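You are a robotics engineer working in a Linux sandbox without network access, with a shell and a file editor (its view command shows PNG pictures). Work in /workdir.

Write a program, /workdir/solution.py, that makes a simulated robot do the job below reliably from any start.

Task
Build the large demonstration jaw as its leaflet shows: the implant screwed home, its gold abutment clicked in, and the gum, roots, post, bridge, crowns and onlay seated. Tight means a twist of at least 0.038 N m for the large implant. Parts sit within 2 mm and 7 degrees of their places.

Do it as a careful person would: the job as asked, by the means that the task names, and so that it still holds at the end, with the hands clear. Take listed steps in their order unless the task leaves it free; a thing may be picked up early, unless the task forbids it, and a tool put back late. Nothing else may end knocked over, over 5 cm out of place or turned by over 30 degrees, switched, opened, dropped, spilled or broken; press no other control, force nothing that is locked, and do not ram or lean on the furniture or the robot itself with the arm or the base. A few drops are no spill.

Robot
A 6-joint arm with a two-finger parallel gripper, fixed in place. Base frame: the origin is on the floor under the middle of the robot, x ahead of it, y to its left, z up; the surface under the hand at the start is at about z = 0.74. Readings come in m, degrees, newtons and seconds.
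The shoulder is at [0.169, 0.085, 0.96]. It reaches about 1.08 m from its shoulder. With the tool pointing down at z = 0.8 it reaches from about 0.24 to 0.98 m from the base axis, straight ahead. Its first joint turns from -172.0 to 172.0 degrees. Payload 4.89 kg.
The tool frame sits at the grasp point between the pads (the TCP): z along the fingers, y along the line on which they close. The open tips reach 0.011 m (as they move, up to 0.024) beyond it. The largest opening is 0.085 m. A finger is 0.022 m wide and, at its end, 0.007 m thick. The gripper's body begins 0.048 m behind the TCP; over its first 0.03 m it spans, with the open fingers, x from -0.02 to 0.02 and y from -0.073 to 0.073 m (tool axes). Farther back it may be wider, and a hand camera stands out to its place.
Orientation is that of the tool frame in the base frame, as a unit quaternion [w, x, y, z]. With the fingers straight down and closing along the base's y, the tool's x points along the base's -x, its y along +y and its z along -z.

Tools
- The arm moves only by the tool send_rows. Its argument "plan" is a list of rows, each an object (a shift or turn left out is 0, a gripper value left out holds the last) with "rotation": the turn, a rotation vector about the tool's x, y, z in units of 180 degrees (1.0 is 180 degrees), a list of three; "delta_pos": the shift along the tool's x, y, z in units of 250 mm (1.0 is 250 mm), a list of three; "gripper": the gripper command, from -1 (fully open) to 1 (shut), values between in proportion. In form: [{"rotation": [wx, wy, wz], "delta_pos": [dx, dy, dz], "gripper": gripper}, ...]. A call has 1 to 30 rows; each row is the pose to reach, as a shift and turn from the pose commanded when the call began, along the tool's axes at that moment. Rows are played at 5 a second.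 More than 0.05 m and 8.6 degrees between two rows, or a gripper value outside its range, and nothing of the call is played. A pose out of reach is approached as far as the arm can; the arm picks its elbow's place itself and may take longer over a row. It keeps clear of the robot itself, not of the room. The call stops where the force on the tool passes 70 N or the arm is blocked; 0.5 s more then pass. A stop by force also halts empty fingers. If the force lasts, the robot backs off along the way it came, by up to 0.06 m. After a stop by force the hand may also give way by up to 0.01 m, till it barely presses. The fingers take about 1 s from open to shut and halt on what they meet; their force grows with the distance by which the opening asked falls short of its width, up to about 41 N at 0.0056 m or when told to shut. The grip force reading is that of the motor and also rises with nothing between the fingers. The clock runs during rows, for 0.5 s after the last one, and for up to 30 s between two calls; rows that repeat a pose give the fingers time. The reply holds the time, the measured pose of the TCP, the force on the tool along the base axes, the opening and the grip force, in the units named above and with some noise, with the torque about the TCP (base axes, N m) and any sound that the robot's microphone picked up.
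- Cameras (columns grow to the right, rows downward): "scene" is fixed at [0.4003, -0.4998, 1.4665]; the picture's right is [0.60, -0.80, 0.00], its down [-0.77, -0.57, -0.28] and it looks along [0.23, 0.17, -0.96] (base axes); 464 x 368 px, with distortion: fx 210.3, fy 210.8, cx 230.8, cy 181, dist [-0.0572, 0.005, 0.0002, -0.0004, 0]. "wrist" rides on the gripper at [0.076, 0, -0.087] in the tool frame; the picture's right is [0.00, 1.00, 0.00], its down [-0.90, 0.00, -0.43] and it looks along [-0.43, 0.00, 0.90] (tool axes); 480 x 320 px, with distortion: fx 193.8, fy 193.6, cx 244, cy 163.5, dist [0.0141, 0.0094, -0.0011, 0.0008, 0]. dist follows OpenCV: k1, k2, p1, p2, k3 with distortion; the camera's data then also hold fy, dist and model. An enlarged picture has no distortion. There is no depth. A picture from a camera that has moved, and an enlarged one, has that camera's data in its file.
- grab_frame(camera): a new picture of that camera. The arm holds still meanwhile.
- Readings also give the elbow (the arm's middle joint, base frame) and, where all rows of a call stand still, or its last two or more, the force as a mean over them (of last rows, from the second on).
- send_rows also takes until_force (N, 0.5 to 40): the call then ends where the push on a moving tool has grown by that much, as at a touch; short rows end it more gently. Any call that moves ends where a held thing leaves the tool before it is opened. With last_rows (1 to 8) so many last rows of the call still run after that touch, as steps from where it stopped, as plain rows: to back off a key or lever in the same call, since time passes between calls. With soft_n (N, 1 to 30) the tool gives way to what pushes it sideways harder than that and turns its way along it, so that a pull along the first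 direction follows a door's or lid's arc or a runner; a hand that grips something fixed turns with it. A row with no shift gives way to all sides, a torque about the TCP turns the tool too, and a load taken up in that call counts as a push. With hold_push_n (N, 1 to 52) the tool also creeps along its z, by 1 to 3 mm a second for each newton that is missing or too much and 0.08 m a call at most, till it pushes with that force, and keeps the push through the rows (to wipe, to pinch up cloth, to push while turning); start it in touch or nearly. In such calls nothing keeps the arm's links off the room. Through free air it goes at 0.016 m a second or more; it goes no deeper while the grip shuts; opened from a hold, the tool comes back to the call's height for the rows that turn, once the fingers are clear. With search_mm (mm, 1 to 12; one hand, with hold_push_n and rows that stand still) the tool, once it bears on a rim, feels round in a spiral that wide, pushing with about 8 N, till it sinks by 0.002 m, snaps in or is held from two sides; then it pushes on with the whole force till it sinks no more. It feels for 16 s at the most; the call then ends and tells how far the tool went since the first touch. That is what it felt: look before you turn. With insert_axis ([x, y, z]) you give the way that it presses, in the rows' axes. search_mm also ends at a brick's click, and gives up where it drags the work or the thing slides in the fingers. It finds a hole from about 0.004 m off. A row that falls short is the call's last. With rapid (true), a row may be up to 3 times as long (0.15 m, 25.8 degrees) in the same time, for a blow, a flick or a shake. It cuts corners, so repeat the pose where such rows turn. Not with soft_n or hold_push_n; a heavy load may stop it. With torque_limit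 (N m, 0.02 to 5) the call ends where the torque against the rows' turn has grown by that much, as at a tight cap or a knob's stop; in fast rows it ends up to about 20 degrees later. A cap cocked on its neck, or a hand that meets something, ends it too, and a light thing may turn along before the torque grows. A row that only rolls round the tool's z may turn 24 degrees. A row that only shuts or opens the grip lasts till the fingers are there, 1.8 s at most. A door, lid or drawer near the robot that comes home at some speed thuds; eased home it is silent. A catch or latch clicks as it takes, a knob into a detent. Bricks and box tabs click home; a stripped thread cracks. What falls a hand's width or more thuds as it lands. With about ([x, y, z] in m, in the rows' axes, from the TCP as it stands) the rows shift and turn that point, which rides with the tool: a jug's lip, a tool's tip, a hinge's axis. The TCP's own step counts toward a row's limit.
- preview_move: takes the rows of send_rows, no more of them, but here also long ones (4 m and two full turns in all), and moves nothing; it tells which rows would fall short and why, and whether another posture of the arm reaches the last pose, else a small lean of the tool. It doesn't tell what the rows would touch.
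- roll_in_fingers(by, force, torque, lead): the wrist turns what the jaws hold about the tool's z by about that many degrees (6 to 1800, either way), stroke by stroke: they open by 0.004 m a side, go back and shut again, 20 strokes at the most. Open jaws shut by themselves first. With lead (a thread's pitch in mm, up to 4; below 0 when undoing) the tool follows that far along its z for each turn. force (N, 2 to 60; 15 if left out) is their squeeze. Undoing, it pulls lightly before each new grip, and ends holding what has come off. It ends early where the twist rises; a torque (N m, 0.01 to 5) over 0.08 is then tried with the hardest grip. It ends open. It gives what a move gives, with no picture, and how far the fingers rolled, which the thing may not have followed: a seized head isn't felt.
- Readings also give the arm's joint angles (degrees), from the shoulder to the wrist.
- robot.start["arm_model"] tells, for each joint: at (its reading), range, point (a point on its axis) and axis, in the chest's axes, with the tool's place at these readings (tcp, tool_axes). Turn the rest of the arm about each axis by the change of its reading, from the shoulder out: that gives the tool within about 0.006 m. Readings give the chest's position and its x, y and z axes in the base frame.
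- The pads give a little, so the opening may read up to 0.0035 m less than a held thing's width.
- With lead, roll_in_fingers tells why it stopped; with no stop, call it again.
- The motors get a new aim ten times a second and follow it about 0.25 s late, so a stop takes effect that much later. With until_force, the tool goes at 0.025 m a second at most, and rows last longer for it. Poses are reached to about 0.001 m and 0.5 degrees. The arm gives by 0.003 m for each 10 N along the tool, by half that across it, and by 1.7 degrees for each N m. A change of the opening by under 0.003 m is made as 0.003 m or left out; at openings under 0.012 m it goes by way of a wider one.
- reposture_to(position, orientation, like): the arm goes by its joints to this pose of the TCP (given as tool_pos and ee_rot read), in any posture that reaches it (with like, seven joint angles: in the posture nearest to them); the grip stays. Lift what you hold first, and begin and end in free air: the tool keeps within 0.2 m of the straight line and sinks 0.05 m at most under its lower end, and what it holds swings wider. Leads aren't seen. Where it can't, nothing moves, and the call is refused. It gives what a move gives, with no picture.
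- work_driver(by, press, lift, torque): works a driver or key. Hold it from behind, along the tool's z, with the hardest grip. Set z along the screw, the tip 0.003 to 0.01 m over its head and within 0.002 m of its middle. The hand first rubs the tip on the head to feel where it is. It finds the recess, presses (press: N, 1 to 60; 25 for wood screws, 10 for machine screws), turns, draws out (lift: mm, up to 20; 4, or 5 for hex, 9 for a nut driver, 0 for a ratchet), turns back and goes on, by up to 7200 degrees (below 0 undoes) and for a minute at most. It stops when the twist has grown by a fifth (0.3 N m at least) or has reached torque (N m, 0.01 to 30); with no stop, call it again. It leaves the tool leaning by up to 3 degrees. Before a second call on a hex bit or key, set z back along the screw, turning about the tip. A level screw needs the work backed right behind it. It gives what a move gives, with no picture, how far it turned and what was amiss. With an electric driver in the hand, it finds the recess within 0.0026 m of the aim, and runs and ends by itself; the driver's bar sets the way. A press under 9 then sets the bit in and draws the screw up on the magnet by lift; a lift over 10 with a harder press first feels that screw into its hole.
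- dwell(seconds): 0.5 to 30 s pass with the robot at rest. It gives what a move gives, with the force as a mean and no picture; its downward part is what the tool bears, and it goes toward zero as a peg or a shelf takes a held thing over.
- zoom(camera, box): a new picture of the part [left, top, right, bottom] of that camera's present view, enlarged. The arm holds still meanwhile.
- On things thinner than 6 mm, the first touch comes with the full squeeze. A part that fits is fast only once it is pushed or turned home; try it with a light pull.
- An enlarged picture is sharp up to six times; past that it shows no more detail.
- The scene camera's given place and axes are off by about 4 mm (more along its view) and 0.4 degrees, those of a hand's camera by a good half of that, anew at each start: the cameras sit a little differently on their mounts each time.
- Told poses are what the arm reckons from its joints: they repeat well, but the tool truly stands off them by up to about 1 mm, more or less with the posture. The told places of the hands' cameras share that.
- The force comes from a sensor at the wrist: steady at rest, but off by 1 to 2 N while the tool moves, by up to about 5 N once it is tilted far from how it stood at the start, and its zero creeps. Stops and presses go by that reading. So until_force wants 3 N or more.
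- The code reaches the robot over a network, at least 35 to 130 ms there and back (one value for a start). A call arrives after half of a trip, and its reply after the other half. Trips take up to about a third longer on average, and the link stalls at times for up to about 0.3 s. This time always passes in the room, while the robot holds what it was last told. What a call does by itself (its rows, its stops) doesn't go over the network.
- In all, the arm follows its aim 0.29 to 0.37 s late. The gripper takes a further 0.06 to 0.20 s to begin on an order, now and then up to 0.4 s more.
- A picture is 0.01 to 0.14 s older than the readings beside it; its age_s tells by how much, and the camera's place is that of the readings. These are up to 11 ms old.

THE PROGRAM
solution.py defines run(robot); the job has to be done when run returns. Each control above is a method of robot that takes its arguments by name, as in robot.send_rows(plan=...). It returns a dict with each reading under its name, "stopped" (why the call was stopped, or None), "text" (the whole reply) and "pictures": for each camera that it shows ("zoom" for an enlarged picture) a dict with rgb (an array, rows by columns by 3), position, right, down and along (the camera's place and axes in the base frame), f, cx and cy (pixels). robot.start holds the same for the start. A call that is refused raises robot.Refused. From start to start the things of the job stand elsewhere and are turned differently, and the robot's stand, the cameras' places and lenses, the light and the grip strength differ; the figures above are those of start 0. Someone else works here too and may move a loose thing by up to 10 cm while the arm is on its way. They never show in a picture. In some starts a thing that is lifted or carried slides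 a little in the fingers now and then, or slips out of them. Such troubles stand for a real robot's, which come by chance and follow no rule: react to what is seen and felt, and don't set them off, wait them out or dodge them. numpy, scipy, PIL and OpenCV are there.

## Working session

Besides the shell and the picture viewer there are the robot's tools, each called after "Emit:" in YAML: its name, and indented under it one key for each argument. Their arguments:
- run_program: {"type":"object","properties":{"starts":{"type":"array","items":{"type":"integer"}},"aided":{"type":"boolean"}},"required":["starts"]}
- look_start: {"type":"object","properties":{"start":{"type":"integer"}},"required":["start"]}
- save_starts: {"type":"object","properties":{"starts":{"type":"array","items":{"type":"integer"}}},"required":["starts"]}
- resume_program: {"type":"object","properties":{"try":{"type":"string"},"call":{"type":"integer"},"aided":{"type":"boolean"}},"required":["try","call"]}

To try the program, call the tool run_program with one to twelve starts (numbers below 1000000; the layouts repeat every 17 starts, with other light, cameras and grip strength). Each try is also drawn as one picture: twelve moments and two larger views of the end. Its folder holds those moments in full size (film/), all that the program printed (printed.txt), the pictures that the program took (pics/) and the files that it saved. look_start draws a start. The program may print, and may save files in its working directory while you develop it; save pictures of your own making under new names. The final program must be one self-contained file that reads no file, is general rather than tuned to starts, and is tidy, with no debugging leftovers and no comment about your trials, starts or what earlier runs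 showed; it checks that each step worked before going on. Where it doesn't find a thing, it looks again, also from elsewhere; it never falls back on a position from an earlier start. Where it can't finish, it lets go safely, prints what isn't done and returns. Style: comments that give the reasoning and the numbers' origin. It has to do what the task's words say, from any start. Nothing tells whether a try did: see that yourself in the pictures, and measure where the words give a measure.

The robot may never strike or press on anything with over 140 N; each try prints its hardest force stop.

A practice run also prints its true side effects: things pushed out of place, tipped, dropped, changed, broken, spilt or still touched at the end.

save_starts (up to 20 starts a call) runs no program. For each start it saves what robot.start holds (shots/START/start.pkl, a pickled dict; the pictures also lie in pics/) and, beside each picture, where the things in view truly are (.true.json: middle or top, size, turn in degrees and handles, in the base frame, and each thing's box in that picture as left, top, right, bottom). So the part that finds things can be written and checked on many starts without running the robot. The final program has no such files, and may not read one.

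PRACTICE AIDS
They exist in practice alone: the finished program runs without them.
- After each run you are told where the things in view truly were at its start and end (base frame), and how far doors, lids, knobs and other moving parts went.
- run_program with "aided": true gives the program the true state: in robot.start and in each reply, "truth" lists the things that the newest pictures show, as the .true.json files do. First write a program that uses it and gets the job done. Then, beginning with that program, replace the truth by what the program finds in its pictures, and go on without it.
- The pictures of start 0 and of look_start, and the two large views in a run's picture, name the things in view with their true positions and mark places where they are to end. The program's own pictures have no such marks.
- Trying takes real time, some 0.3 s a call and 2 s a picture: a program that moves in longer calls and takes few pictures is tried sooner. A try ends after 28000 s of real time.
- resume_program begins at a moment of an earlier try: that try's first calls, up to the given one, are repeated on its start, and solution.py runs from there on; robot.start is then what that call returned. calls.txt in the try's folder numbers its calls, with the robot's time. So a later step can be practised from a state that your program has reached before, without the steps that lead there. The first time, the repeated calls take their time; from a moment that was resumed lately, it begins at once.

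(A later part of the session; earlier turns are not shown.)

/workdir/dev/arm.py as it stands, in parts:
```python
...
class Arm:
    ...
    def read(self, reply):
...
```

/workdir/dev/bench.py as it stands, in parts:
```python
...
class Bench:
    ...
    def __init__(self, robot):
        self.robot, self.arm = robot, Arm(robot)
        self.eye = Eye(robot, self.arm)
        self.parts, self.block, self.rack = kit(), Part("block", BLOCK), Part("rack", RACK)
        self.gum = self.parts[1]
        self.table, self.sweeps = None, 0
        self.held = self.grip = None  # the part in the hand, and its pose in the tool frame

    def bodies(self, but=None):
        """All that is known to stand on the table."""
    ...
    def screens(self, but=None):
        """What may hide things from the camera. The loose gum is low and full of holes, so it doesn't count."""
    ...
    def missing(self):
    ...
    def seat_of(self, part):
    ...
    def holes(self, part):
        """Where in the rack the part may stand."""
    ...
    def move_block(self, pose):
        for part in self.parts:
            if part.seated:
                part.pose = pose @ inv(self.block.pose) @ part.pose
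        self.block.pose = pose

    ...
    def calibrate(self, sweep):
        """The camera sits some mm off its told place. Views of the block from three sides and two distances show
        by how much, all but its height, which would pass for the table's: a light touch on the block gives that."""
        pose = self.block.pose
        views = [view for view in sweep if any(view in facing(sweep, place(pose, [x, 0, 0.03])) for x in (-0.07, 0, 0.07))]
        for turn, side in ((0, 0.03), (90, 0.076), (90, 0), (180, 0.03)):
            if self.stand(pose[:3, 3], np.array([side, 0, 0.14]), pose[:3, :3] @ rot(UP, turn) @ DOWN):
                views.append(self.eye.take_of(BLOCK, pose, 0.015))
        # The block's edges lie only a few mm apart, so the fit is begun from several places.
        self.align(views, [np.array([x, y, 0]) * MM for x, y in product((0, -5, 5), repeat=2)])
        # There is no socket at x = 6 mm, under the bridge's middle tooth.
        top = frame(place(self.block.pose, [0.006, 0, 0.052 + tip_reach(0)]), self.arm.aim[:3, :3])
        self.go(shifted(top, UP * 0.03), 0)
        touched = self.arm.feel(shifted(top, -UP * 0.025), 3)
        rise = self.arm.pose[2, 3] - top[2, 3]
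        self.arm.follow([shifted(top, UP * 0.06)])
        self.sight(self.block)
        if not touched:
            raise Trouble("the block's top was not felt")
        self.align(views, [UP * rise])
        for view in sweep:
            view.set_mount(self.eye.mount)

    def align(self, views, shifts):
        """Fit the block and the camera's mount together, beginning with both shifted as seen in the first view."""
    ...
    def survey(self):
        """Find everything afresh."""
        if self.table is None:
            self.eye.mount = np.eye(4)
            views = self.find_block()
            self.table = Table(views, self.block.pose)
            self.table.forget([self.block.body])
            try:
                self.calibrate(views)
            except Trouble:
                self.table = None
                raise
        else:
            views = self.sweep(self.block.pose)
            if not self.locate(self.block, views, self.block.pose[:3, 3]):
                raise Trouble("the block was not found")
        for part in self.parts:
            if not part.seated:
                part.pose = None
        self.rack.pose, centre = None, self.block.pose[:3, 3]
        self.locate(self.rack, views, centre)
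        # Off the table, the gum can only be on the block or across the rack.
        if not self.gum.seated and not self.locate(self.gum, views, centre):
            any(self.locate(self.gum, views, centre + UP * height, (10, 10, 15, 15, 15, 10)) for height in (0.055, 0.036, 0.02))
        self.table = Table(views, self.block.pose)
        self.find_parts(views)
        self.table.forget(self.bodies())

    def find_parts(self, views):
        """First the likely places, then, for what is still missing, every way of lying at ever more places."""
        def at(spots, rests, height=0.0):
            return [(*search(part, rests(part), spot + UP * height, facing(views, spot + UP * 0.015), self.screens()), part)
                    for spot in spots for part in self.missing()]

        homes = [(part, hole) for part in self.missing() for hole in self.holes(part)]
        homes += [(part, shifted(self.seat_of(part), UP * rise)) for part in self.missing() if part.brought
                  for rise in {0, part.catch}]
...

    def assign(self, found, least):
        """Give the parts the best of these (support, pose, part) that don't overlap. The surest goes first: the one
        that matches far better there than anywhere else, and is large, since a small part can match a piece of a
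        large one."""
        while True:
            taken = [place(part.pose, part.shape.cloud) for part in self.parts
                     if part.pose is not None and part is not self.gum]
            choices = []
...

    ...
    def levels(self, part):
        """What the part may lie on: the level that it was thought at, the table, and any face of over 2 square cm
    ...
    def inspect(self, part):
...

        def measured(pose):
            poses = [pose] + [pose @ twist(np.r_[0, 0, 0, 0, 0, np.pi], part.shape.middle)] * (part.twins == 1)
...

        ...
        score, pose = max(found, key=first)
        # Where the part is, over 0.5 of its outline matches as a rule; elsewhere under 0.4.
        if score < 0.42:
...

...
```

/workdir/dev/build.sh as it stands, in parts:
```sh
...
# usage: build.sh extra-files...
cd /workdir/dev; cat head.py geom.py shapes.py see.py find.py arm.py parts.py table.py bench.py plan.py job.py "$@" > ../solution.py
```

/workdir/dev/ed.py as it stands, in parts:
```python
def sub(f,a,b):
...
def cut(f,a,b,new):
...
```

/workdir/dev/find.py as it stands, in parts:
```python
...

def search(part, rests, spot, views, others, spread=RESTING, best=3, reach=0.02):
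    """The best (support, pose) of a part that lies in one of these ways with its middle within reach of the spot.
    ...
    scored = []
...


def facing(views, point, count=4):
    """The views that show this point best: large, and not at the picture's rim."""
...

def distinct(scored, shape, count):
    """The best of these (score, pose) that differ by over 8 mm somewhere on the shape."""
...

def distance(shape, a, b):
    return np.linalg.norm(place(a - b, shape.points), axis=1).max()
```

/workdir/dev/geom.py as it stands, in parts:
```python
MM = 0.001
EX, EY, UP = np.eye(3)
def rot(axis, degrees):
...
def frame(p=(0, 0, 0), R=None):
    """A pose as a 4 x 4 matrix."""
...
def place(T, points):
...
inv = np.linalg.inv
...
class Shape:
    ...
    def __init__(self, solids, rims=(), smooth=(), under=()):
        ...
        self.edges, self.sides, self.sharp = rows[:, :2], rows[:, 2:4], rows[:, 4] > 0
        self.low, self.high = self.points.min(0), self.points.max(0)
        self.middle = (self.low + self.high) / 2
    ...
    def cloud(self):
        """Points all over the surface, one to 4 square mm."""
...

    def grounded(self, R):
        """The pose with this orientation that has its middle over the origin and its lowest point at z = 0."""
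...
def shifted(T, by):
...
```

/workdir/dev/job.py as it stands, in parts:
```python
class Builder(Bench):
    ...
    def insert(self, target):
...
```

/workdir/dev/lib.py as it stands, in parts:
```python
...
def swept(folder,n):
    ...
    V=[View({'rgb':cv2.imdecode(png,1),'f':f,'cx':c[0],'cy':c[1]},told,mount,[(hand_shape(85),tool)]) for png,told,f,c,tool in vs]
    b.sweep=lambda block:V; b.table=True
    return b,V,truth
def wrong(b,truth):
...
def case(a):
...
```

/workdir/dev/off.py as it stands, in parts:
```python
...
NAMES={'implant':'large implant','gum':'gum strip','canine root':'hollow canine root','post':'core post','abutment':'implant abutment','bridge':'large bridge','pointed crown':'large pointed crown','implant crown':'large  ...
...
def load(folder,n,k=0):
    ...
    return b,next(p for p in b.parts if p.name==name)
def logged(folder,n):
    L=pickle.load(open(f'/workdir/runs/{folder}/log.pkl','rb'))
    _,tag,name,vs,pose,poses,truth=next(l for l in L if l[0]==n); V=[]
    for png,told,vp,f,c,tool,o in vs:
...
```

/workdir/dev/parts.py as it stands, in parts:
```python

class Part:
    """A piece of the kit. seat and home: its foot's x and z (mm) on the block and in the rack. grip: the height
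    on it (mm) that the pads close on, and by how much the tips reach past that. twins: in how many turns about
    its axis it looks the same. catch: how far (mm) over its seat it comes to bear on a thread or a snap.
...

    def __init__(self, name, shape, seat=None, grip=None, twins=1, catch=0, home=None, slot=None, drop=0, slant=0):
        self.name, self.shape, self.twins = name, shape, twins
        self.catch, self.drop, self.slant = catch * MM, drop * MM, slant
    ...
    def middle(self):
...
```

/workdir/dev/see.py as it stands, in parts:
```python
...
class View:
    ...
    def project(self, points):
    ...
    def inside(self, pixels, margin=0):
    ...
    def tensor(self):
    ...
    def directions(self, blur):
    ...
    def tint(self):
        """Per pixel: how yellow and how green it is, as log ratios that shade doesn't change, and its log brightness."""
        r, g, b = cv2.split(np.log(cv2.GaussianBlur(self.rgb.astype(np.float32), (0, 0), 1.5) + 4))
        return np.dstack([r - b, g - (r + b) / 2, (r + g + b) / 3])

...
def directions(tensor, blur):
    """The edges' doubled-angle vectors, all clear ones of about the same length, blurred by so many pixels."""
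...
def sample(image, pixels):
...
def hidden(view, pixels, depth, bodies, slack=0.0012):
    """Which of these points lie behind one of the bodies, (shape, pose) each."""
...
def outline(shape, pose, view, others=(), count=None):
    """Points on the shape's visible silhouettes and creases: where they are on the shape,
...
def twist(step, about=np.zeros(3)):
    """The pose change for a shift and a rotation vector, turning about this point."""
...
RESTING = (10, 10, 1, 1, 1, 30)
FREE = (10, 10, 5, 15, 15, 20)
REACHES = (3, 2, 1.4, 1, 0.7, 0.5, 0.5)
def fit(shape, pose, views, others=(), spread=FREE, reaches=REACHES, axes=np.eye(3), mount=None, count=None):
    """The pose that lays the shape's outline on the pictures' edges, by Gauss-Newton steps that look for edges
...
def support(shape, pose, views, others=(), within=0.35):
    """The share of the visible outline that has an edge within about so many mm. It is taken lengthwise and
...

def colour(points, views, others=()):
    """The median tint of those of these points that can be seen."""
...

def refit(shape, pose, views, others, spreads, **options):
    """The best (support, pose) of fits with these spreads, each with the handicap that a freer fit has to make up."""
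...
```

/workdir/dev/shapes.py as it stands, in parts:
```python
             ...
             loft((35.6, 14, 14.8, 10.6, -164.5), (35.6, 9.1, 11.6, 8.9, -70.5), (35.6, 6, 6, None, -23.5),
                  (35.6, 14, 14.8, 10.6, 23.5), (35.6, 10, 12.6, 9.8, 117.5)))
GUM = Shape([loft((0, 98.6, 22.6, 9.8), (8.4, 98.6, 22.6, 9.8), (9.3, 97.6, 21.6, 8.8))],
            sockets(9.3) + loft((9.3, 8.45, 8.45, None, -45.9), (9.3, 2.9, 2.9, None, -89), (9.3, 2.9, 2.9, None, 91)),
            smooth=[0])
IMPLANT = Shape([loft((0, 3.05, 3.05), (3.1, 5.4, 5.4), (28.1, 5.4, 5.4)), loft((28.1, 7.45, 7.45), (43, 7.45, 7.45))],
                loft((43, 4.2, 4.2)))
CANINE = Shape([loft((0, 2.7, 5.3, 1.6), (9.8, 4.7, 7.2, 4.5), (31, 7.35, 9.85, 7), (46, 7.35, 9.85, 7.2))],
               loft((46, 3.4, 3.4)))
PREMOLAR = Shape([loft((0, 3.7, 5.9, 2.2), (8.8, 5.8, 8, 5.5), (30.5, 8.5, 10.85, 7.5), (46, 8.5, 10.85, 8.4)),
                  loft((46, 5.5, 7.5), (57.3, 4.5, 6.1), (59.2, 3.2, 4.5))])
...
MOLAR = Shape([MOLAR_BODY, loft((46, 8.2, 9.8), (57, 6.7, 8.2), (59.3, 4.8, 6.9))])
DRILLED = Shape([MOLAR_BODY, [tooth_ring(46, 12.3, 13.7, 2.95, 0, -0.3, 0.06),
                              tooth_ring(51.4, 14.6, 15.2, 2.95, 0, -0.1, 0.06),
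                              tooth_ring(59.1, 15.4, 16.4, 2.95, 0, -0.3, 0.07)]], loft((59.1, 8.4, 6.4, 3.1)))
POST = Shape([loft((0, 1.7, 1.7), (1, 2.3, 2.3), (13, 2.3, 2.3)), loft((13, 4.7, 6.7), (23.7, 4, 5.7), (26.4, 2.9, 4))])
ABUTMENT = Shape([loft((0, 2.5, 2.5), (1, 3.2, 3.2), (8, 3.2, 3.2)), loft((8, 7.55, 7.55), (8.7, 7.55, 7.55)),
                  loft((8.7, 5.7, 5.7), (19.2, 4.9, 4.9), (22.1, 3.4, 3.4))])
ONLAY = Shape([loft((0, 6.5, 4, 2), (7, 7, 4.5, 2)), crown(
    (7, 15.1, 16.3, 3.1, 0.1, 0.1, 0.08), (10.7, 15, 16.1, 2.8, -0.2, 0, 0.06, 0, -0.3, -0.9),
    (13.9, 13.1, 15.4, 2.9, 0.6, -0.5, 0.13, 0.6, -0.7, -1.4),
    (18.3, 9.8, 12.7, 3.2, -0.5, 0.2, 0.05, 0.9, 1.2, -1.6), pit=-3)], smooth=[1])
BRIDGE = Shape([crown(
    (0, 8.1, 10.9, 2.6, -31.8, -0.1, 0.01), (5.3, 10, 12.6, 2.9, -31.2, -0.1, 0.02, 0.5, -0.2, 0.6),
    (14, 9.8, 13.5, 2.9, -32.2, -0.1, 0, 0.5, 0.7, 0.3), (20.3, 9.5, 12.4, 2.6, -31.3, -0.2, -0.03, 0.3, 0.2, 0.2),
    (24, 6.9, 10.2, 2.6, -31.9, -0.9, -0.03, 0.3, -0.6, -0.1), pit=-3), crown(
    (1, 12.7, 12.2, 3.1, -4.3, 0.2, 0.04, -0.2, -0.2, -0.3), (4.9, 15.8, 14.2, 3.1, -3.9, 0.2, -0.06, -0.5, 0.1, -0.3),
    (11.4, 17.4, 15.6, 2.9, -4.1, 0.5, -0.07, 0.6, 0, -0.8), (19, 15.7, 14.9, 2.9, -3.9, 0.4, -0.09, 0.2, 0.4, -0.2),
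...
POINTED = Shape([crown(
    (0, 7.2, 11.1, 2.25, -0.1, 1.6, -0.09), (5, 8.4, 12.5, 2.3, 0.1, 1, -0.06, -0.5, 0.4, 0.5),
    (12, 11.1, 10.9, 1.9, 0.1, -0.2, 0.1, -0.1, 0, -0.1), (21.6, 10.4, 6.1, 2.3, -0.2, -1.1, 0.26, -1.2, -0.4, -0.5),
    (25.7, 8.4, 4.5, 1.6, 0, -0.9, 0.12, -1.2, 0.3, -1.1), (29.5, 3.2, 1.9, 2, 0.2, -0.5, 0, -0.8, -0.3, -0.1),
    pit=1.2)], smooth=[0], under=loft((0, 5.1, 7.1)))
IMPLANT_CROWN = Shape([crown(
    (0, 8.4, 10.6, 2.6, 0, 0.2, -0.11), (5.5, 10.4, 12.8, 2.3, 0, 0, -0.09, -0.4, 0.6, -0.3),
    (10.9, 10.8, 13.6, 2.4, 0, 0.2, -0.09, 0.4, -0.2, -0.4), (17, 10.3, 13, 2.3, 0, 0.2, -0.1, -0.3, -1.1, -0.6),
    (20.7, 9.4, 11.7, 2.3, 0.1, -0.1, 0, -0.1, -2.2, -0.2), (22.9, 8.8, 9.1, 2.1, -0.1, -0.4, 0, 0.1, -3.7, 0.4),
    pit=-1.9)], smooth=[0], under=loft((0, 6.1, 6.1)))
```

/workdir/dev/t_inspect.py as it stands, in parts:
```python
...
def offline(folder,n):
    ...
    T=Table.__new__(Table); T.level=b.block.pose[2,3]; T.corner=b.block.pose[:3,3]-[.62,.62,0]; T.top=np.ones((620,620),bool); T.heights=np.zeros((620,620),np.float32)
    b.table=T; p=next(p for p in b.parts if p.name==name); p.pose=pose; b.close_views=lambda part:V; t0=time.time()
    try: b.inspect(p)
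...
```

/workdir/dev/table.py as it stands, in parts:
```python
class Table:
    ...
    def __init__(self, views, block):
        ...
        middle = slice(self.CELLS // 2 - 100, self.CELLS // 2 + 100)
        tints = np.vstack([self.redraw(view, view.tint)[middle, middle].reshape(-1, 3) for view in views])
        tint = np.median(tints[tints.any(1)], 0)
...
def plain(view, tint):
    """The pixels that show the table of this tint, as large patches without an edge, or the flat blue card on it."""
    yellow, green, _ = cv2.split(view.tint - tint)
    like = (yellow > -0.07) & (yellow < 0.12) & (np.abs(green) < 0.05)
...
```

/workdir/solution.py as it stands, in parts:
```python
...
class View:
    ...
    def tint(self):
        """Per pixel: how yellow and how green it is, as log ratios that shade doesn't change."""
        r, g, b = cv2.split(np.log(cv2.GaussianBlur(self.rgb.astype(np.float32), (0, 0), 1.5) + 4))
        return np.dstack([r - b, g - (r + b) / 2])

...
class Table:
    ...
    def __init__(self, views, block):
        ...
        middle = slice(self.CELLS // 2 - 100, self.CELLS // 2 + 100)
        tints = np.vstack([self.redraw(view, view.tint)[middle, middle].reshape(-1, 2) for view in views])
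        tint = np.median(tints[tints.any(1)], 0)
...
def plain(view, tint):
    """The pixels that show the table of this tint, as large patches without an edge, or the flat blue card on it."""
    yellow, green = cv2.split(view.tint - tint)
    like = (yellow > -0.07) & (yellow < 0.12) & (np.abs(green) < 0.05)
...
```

```bash
cd /workdir/dev; export OMP_NUM_THREADS=1 OPENBLAS_NUM_THREADS=1; cat > /tmp/e.py <<'EOF'
exec(open('/workdir/dev/ed.py').read())
sub('see.py','''as log ratios that shade doesn't change, and its log brightness."""''','''as log ratios that shade doesn't change."""''')
sub('see.py','np.dstack([r - b, g - (r + b) / 2, (r + g + b) / 3])','np.dstack([r - b, g - (r + b) / 2])')
sub('table.py','.reshape(-1, 3) for view in views])','.reshape(-1, 2) for view in views])')
sub('table.py','yellow, green, _ = cv2','yellow, green = cv2')
cut('see.py','def colour(points','def refit(shape','''def tints(points, views, others=()):
    """The tints at those of these points that can be seen."""
    found = [np.zeros((0, 2))]
    for view in views:
        pixels, depth = view.project(points)
        found.append(sample(view.tint, pixels[view.inside(pixels, 2) & ~hidden(view, pixels, depth, [*others, *view.blockers])]))
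    return np.vstack(found)


def without(view, bodies):
    """The view with the edges of these known bodies wiped out, so that they can't pass for those of a part."""
    keep, wiped = np.ones(view.tensor.shape[:2], np.uint8), copy(view)
    for shape, pose in bodies:
        for pixel in outline(shape, pose, view, bodies, 1500)[1]:
            cv2.circle(keep, pixel.round().astype(int), 2, 0, -1)
    wiped.tensor = view.tensor * keep[..., None]
    return wiped


''')
sub('geom.py','''        self.low, self.high =''','''        self.rims = [np.float32(rim[:, :2] * MM) for rim in rims]
        self.low, self.high =''')
sub('geom.py','''    def grounded(self, R):''','''    def encloses(self, point):
        """Whether the point lies over 2 mm under the top, and not in a hole."""
        column = self.cloud[np.hypot(*(self.cloud - point)[:, :2].T) < 0.003, 2]
        return (len(column) > 0 and column.min() < point[2] < column.max() - 0.002
                and all(cv2.pointPolygonTest(rim, point[:2], False) < 0 for rim in self.rims))

    def grounded(self, R):''')
sub('shapes.py','''(35.6, 14, 14.8, 10.6, 23.5), (35.6, 10, 12.6, 9.8, 117.5)))''','''(35.6, 14, 14.8, 10.6, 23.5), (35.6, 10, 12.6, 9.8, 117.5),
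                  (35.6, 2.9, 2.9, None, -117.5), (35.6, 3.8, 3.8, None, 70.5), (35.6, 8, 5.5, 2.5, 164.5)))''')
cut('find.py','def search(part','def facing(','''def candidates(part, rests, spot, views, others, reach=0.02):
    """(score, pose) of a part that lies in one of these ways with its middle within reach of the spot: for each
    heading, the place where its outline matches best."""
    shape, steps = part.shape, np.linspace(-reach, reach, 19)
    shifts = np.dstack([*np.meshgrid(steps, steps), np.zeros((19, 19))]).reshape(-1, 1, 3)
    for rest in rests:
        span = 360 / (part.twins if abs(rest[2, 2]) > 0.99 else 1)
        for heading in np.arange(0, span, min(20, np.degrees(0.008 / shape.radius))):
            pose, total, count = frame(spot, rot(UP, heading)) @ rest, 0, 0
            for view in views:
                local, _, normals = outline(shape, pose, view, others, 50)
                pixels, depth = view.project(place(pose, local) + shifts)
                if len(local):
                    edges = sample(view.directions(round(1.2 * MM * view.f / depth.mean() * 2) / 2), pixels)
                    wanted = (normals @ [1, 1j]) ** 2
                    total, count = total + edges[..., 0] @ wanted.real + edges[..., 1] @ wanted.imag, count + len(local)
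            if count:
                yield total.max() / max(count, 20 * len(views)), shifted(pose, shifts[total.argmax(), 0])


''')
cut('find.py','def distinct(','def distance(','''def distinct(scored, shape, count, accept=lambda pose: True):
    """The best of these (score, pose) that differ by over 8 mm somewhere on the shape."""
    kept = []
    for score, pose in sorted(scored, key=first, reverse=True):
        if len(kept) < count and all(distance(shape, pose, other) > 0.008 for _, other in kept) and accept(pose):
            kept.append((score, pose))
    return kept


''')
sub('parts.py','''

class Part:''','''

# The least and the most (yellow, green) of the kit's materials, against the block's white. Metal mirrors what is near.
IVORY, DENTINE, PINK = [(-0.15, -0.06), (0.22, 0.06)], [(0.18, 0), (0.55, 0.13)], [(0.15, -0.5), (0.55, -0.2)]
STEEL, GOLD, TOOTH = [(-0.45, -0.17), (0.27, 0.04)], [(0.48, -0.08), (1.4, 0.4)], [IVORY[0], DENTINE[1]]


class Part:''')
sub('parts.py','def __init__(self, name, shape, seat=None, grip=None, twins=1, catch=0, home=None, slot=None, drop=0, slant=0):\n        self.name, self.shape, self.twins = name, shape, twins',
 'def __init__(self, name, shape, tints=None, seat=None, grip=None, twins=1, catch=0, home=None, slot=None, drop=0, slant=0):\n        self.name, self.shape, self.tints, self.twins = name, shape, tints, twins')
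for s,c in dict(IMPLANT='STEEL',GUM='PINK',CANINE='DENTINE',PREMOLAR='DENTINE',MOLAR='DENTINE',DRILLED='TOOTH',POST='STEEL',ABUTMENT='GOLD',BRIDGE='IVORY',POINTED='IVORY',IMPLANT_CROWN='IVORY',ONLAY='GOLD').items():
    sub('parts.py','", %s, ('%s,'", %s, %s, ('%(s,c))
sub('bench.py','self.table, self.sweeps = None, 0','self.table, self.white, self.sweeps = None, None, 0')
sub('bench.py','''        self.align(views, [UP * rise])
''','''        self.align(views, [UP * rise])
        rim = [[x, y, 0.052] for x in np.arange(-0.08, 0.08, 0.002) for y in (-0.019, 0.019)]  # beside the sockets
        self.white = np.median(tints(place(self.block.pose, rim), views), 0)
''')
sub('bench.py','''        for part in self.parts:
            if not part.seated:
                part.pose = None
''','''        known = [(part, part.pose) for part in self.parts if part.pose is not None and not part.guessed]
        for part in self.parts:
            if not part.seated:
                part.pose = None
''')
sub('bench.py','self.find_parts(views)','self.find_parts(views, known)')
cut('bench.py','    def find_parts(self, views):','    def assign(','''    def likely(self, part, pose, views):
        """Whether the part can be here: not inside a bar, and in view with its own colour."""
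        shape, bars = part.shape, [bar for bar in (self.block, self.rack, self.gum) if bar.pose is not None and bar is not part]
        if any(bar.shape.encloses(place(inv(bar.pose) @ pose, shape.middle)) for bar in bars):
            return False
        inner = shape.middle + 0.8 * (shape.cloud[::len(shape.cloud) // 150] - shape.middle)
        seen = tints(place(pose, inner), views, self.screens(part))
        return len(seen) > 10 and np.all(np.diff(np.insert(part.tints, 1, np.median(seen, 0) - self.white, 0), axis=0) > 0)

    def search(self, part, rests, spot, views, spread=RESTING, best=3):
        """(support, pose, part) for the best few fits near the spot."""
        others = self.screens(part)
        scored = candidates(part, rests, spot, views, others)
        poses = [fit(part.shape, pose, views, others, spread, count=80)
                 for _, pose in distinct(scored, part.shape, best, lambda pose: self.likely(part, pose, views))]
        return [(support(part.shape, pose, views, others, 0.6), pose, part) for pose in poses if self.likely(part, pose, views)]

    def find_parts(self, views, known):
        """First the likely places, then, for what is still missing, every way of lying at ever more places."""
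        def look(spots, rests, height=0.0, least=0.45):
            for spot, part in product(spots, self.missing()):
                found.extend(self.search(part, rests(part), spot + UP * height, facing(views, spot + UP * 0.015)))
            self.assign(found, least)

        homes = [(part, pose) for part, pose in known if part in self.missing()]
        homes += [(part, hole) for part in self.missing() for hole in self.holes(part)]
        homes += [(part, shifted(self.seat_of(part), UP * rise)) for part in self.missing() if part.brought
                  for rise in {0, part.catch}]
        found = []
        for part, pose in homes:
            near = facing(views, pose[:3, 3])
            pose = fit(part.shape, pose, near, self.screens(), (2, 2, 1.5, 2, 2, 3))
            if self.likely(part, pose, near):
                found.append((support(part.shape, pose, near, self.screens(), 0.6), pose, part))
        self.assign(found, 0.4)
        views = [without(view, self.bodies()) for view in views]
        # All stand upright as a rule, but the implant, which can't stand on its tip.
        look(self.table.spots(self.bodies()), lambda part: [part.rests[part is self.parts[0]]])
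        look(self.table.spots(self.bodies()), lambda part: part.rests[1:] + part.leanings)
        for bar in (self.gum, self.rack, self.block):
            if bar.pose is not None:
                low, high = bar.shape.low, bar.shape.high
                spots = place(bar.pose, [[x, y, 0] for x in np.arange(low[0] + 0.01, high[0], 0.035) for y in (-0.018, 0.018)])
                look(spots, lambda part: part.rests, bar.shape.points[-1, 2])
                look(spots, lambda part: part.leanings * (bar is self.gum))
        self.assign(found, 0.3)

''')
sub('bench.py','''                     if part.pose is not None and part is not self.gum]''','''                     if part.pose is not None and part is not self.gum and not part.seated]''')
cut('bench.py','        def measured(pose):','        # Where the part is','''        def measured(pose, handicap=0.0):
            poses = [pose] + [pose @ twist(np.r_[0, 0, 0, 0, 0, np.pi], part.shape.middle)] * (part.twins == 1)
            spreads = {RESTING: handicap, FREE: handicap + 0.05}
            fits = [refit(part.shape, T, views, others, spreads, reaches=(4,) + REACHES) for T in poses]
            return [(score, T) for score, T in fits if self.likely(part, T, views)]

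        found = [(0, part.pose)] + measured(part.pose)
        ways = [part.shape.grounded(part.pose[:3, :3])]
        for number, level in enumerate(self.levels(part)):
            score, pose = max(found, key=first)
            if score < 0.58 or (pose[2, 2] < 0.95 and number == 0):
                for rests in [ways] if part is self.gum else [ways + part.rests + part.leanings, part.tumbles]:
                    fits = self.search(part, rests, np.r_[part.middle[:2], level], views, FREE, 8)
                    found += measured(max(fits, key=first)[1], 0.02) if fits else []
        score, pose = max(found, key=first)
''')
sub('lib.py','''    b.sweep=lambda block:V; b.table=True
    return b,V,truth''','''    b.sweep=lambda block:V; b.table=True; b.white=white_of(folder)
    for p in b.parts: p.guessed=True
    return b,V,truth''')
sub('lib.py','''    b.sweep=lambda block:V; b.table=True
    return b,V,T''','''    b.sweep=lambda block:V; b.table=True; b.white=np.median(tints(place(b.block.pose,RIM),V),0)
    return b,V,T''')
sub('off.py','def logged(','''RIM=[[x,y,.052] for x in np.arange(-.08,.08,.002) for y in (-.019,.019)]
@lru_cache(4)
def getlog(folder): return pickle.load(open(f'/workdir/runs/{folder}/log.pkl','rb'))
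def white_of(folder):
    n=next(l[0] for l in getlog(folder) if l[2]=='block' and l[1]=='glance' and np.linalg.norm(l[4][:2,3]-l[6][NAMES['block']]['centre'][:2])<.005); _,V,pose,_,_=logged(folder,n); return np.median(tints(place(pose,RIM),V),0)
def logged(''')
sub('off.py',"    L=pickle.load(open(f'/workdir/runs/{folder}/log.pkl','rb'))\n","    L=getlog(folder)\n")
sub('t_inspect.py','b.table=T;','b.table=T; b.white=white_of(folder);')
EOF
python3 /tmp/e.py; cat > t_sweep.py <<'EOF'
exec(open('/workdir/dev/lib.py').read())
for a in sys.argv[1:]:
    b,V,T=case(a); t0=time.time(); b.survey(); print(a,'%.0fs'%(time.time()-t0),wrong(b,T),flush=True)
EOF
python3 t_sweep.py 45:2 53:3 43:5 43:14 49:8 49:18 46:4 46:15 > /tmp/o1 2>&1 & python3 t_sweep.py 43:3 49:5 43:7 43:10 43:11 40:11 40:2 > /tmp/o2 2>&1; wait; cat /tmp/o1 /tmp/o2
```

```text
45:2 24s []
53:3 22s []
43:5 21s []
43:14 55s []
49:8 29s [('pointed crown', 'true', array([279., -79.,  16.]), 0, array([-607.,  330.,   15.]))]
49:18 21s []
46:4 40s []
46:15 141s [('post', 'true', array([-71.,   1.,  34.]), 0, array([ 65., -33.,  13.])), ('pointed crown', 'true', array([-72.,  -5.,  70.]), 63, array([-566.,  251.,   11.]))]
43:3 50s [('implant', 'true', array([-215.,  110.,    7.]), 84, array([-347.,  105.,    6.]))]
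49:5 48s [('implant', 'true', array([149., 116.,  13.]), 64, False)]
43:7 18s []
43:10 19s []
43:11 17s []
40:11 190s [('abutment', 'true', array([-47.,  -1.,  55.]), 0, array([-45.,  -1.,  70.])), ('bridge', 'true', array([-19., -68.,  16.]), 79, array([  2., -62.,  15.]))]
40:2 22s []
```

```bash
cd /workdir/dev; ls; cat build.sh; wc -l head.py geom.py shapes.py see.py find.py arm.py parts.py table.py bench.py plan.py job.py; ls /workdir/runs | tail -20
```

```text
arm.py
ba.py
base.py
bench.py
block.pkl
build.sh
dbg.py
drop.py
e1.py
e2.py
e3.py
e4.py
ed.py
exp.py
find.py
fit_block.py
fit_parts.py
geom.py
head.py
job.py
lib.py
mont.py
off.py
ortho.py
parts.pkl
parts.py
plan.py
probe.py
rep.sh
see.py
shapes.py
shapes0.py
show.sh
t_grip.py
t_id.py
t_inspect.py
t_noplan.py
t_plan.py
t_plot.py
t_rests.py
t_sweep.py
table.py
vs.py
#!/bin/bash
# usage: build.sh extra-files...
cd /workdir/dev; cat head.py geom.py shapes.py see.py find.py arm.py parts.py table.py bench.py plan.py job.py "$@" > ../solution.py
   12 head.py
  166 geom.py
   70 shapes.py
  272 see.py
   74 find.py
  160 arm.py
  134 parts.py
  132 table.py
  367 bench.py
  203 plan.py
  275 job.py
 1865 total
029_start39
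029_start40
029_start41
029_start43
029_start45
029_start46
029_start49
029_start53
030_start43
030_start49
030_start54
030_start55
030_start56
030_start57
030_start58
030_start59
030_start61
030_start62
030_start63
030_start66
```

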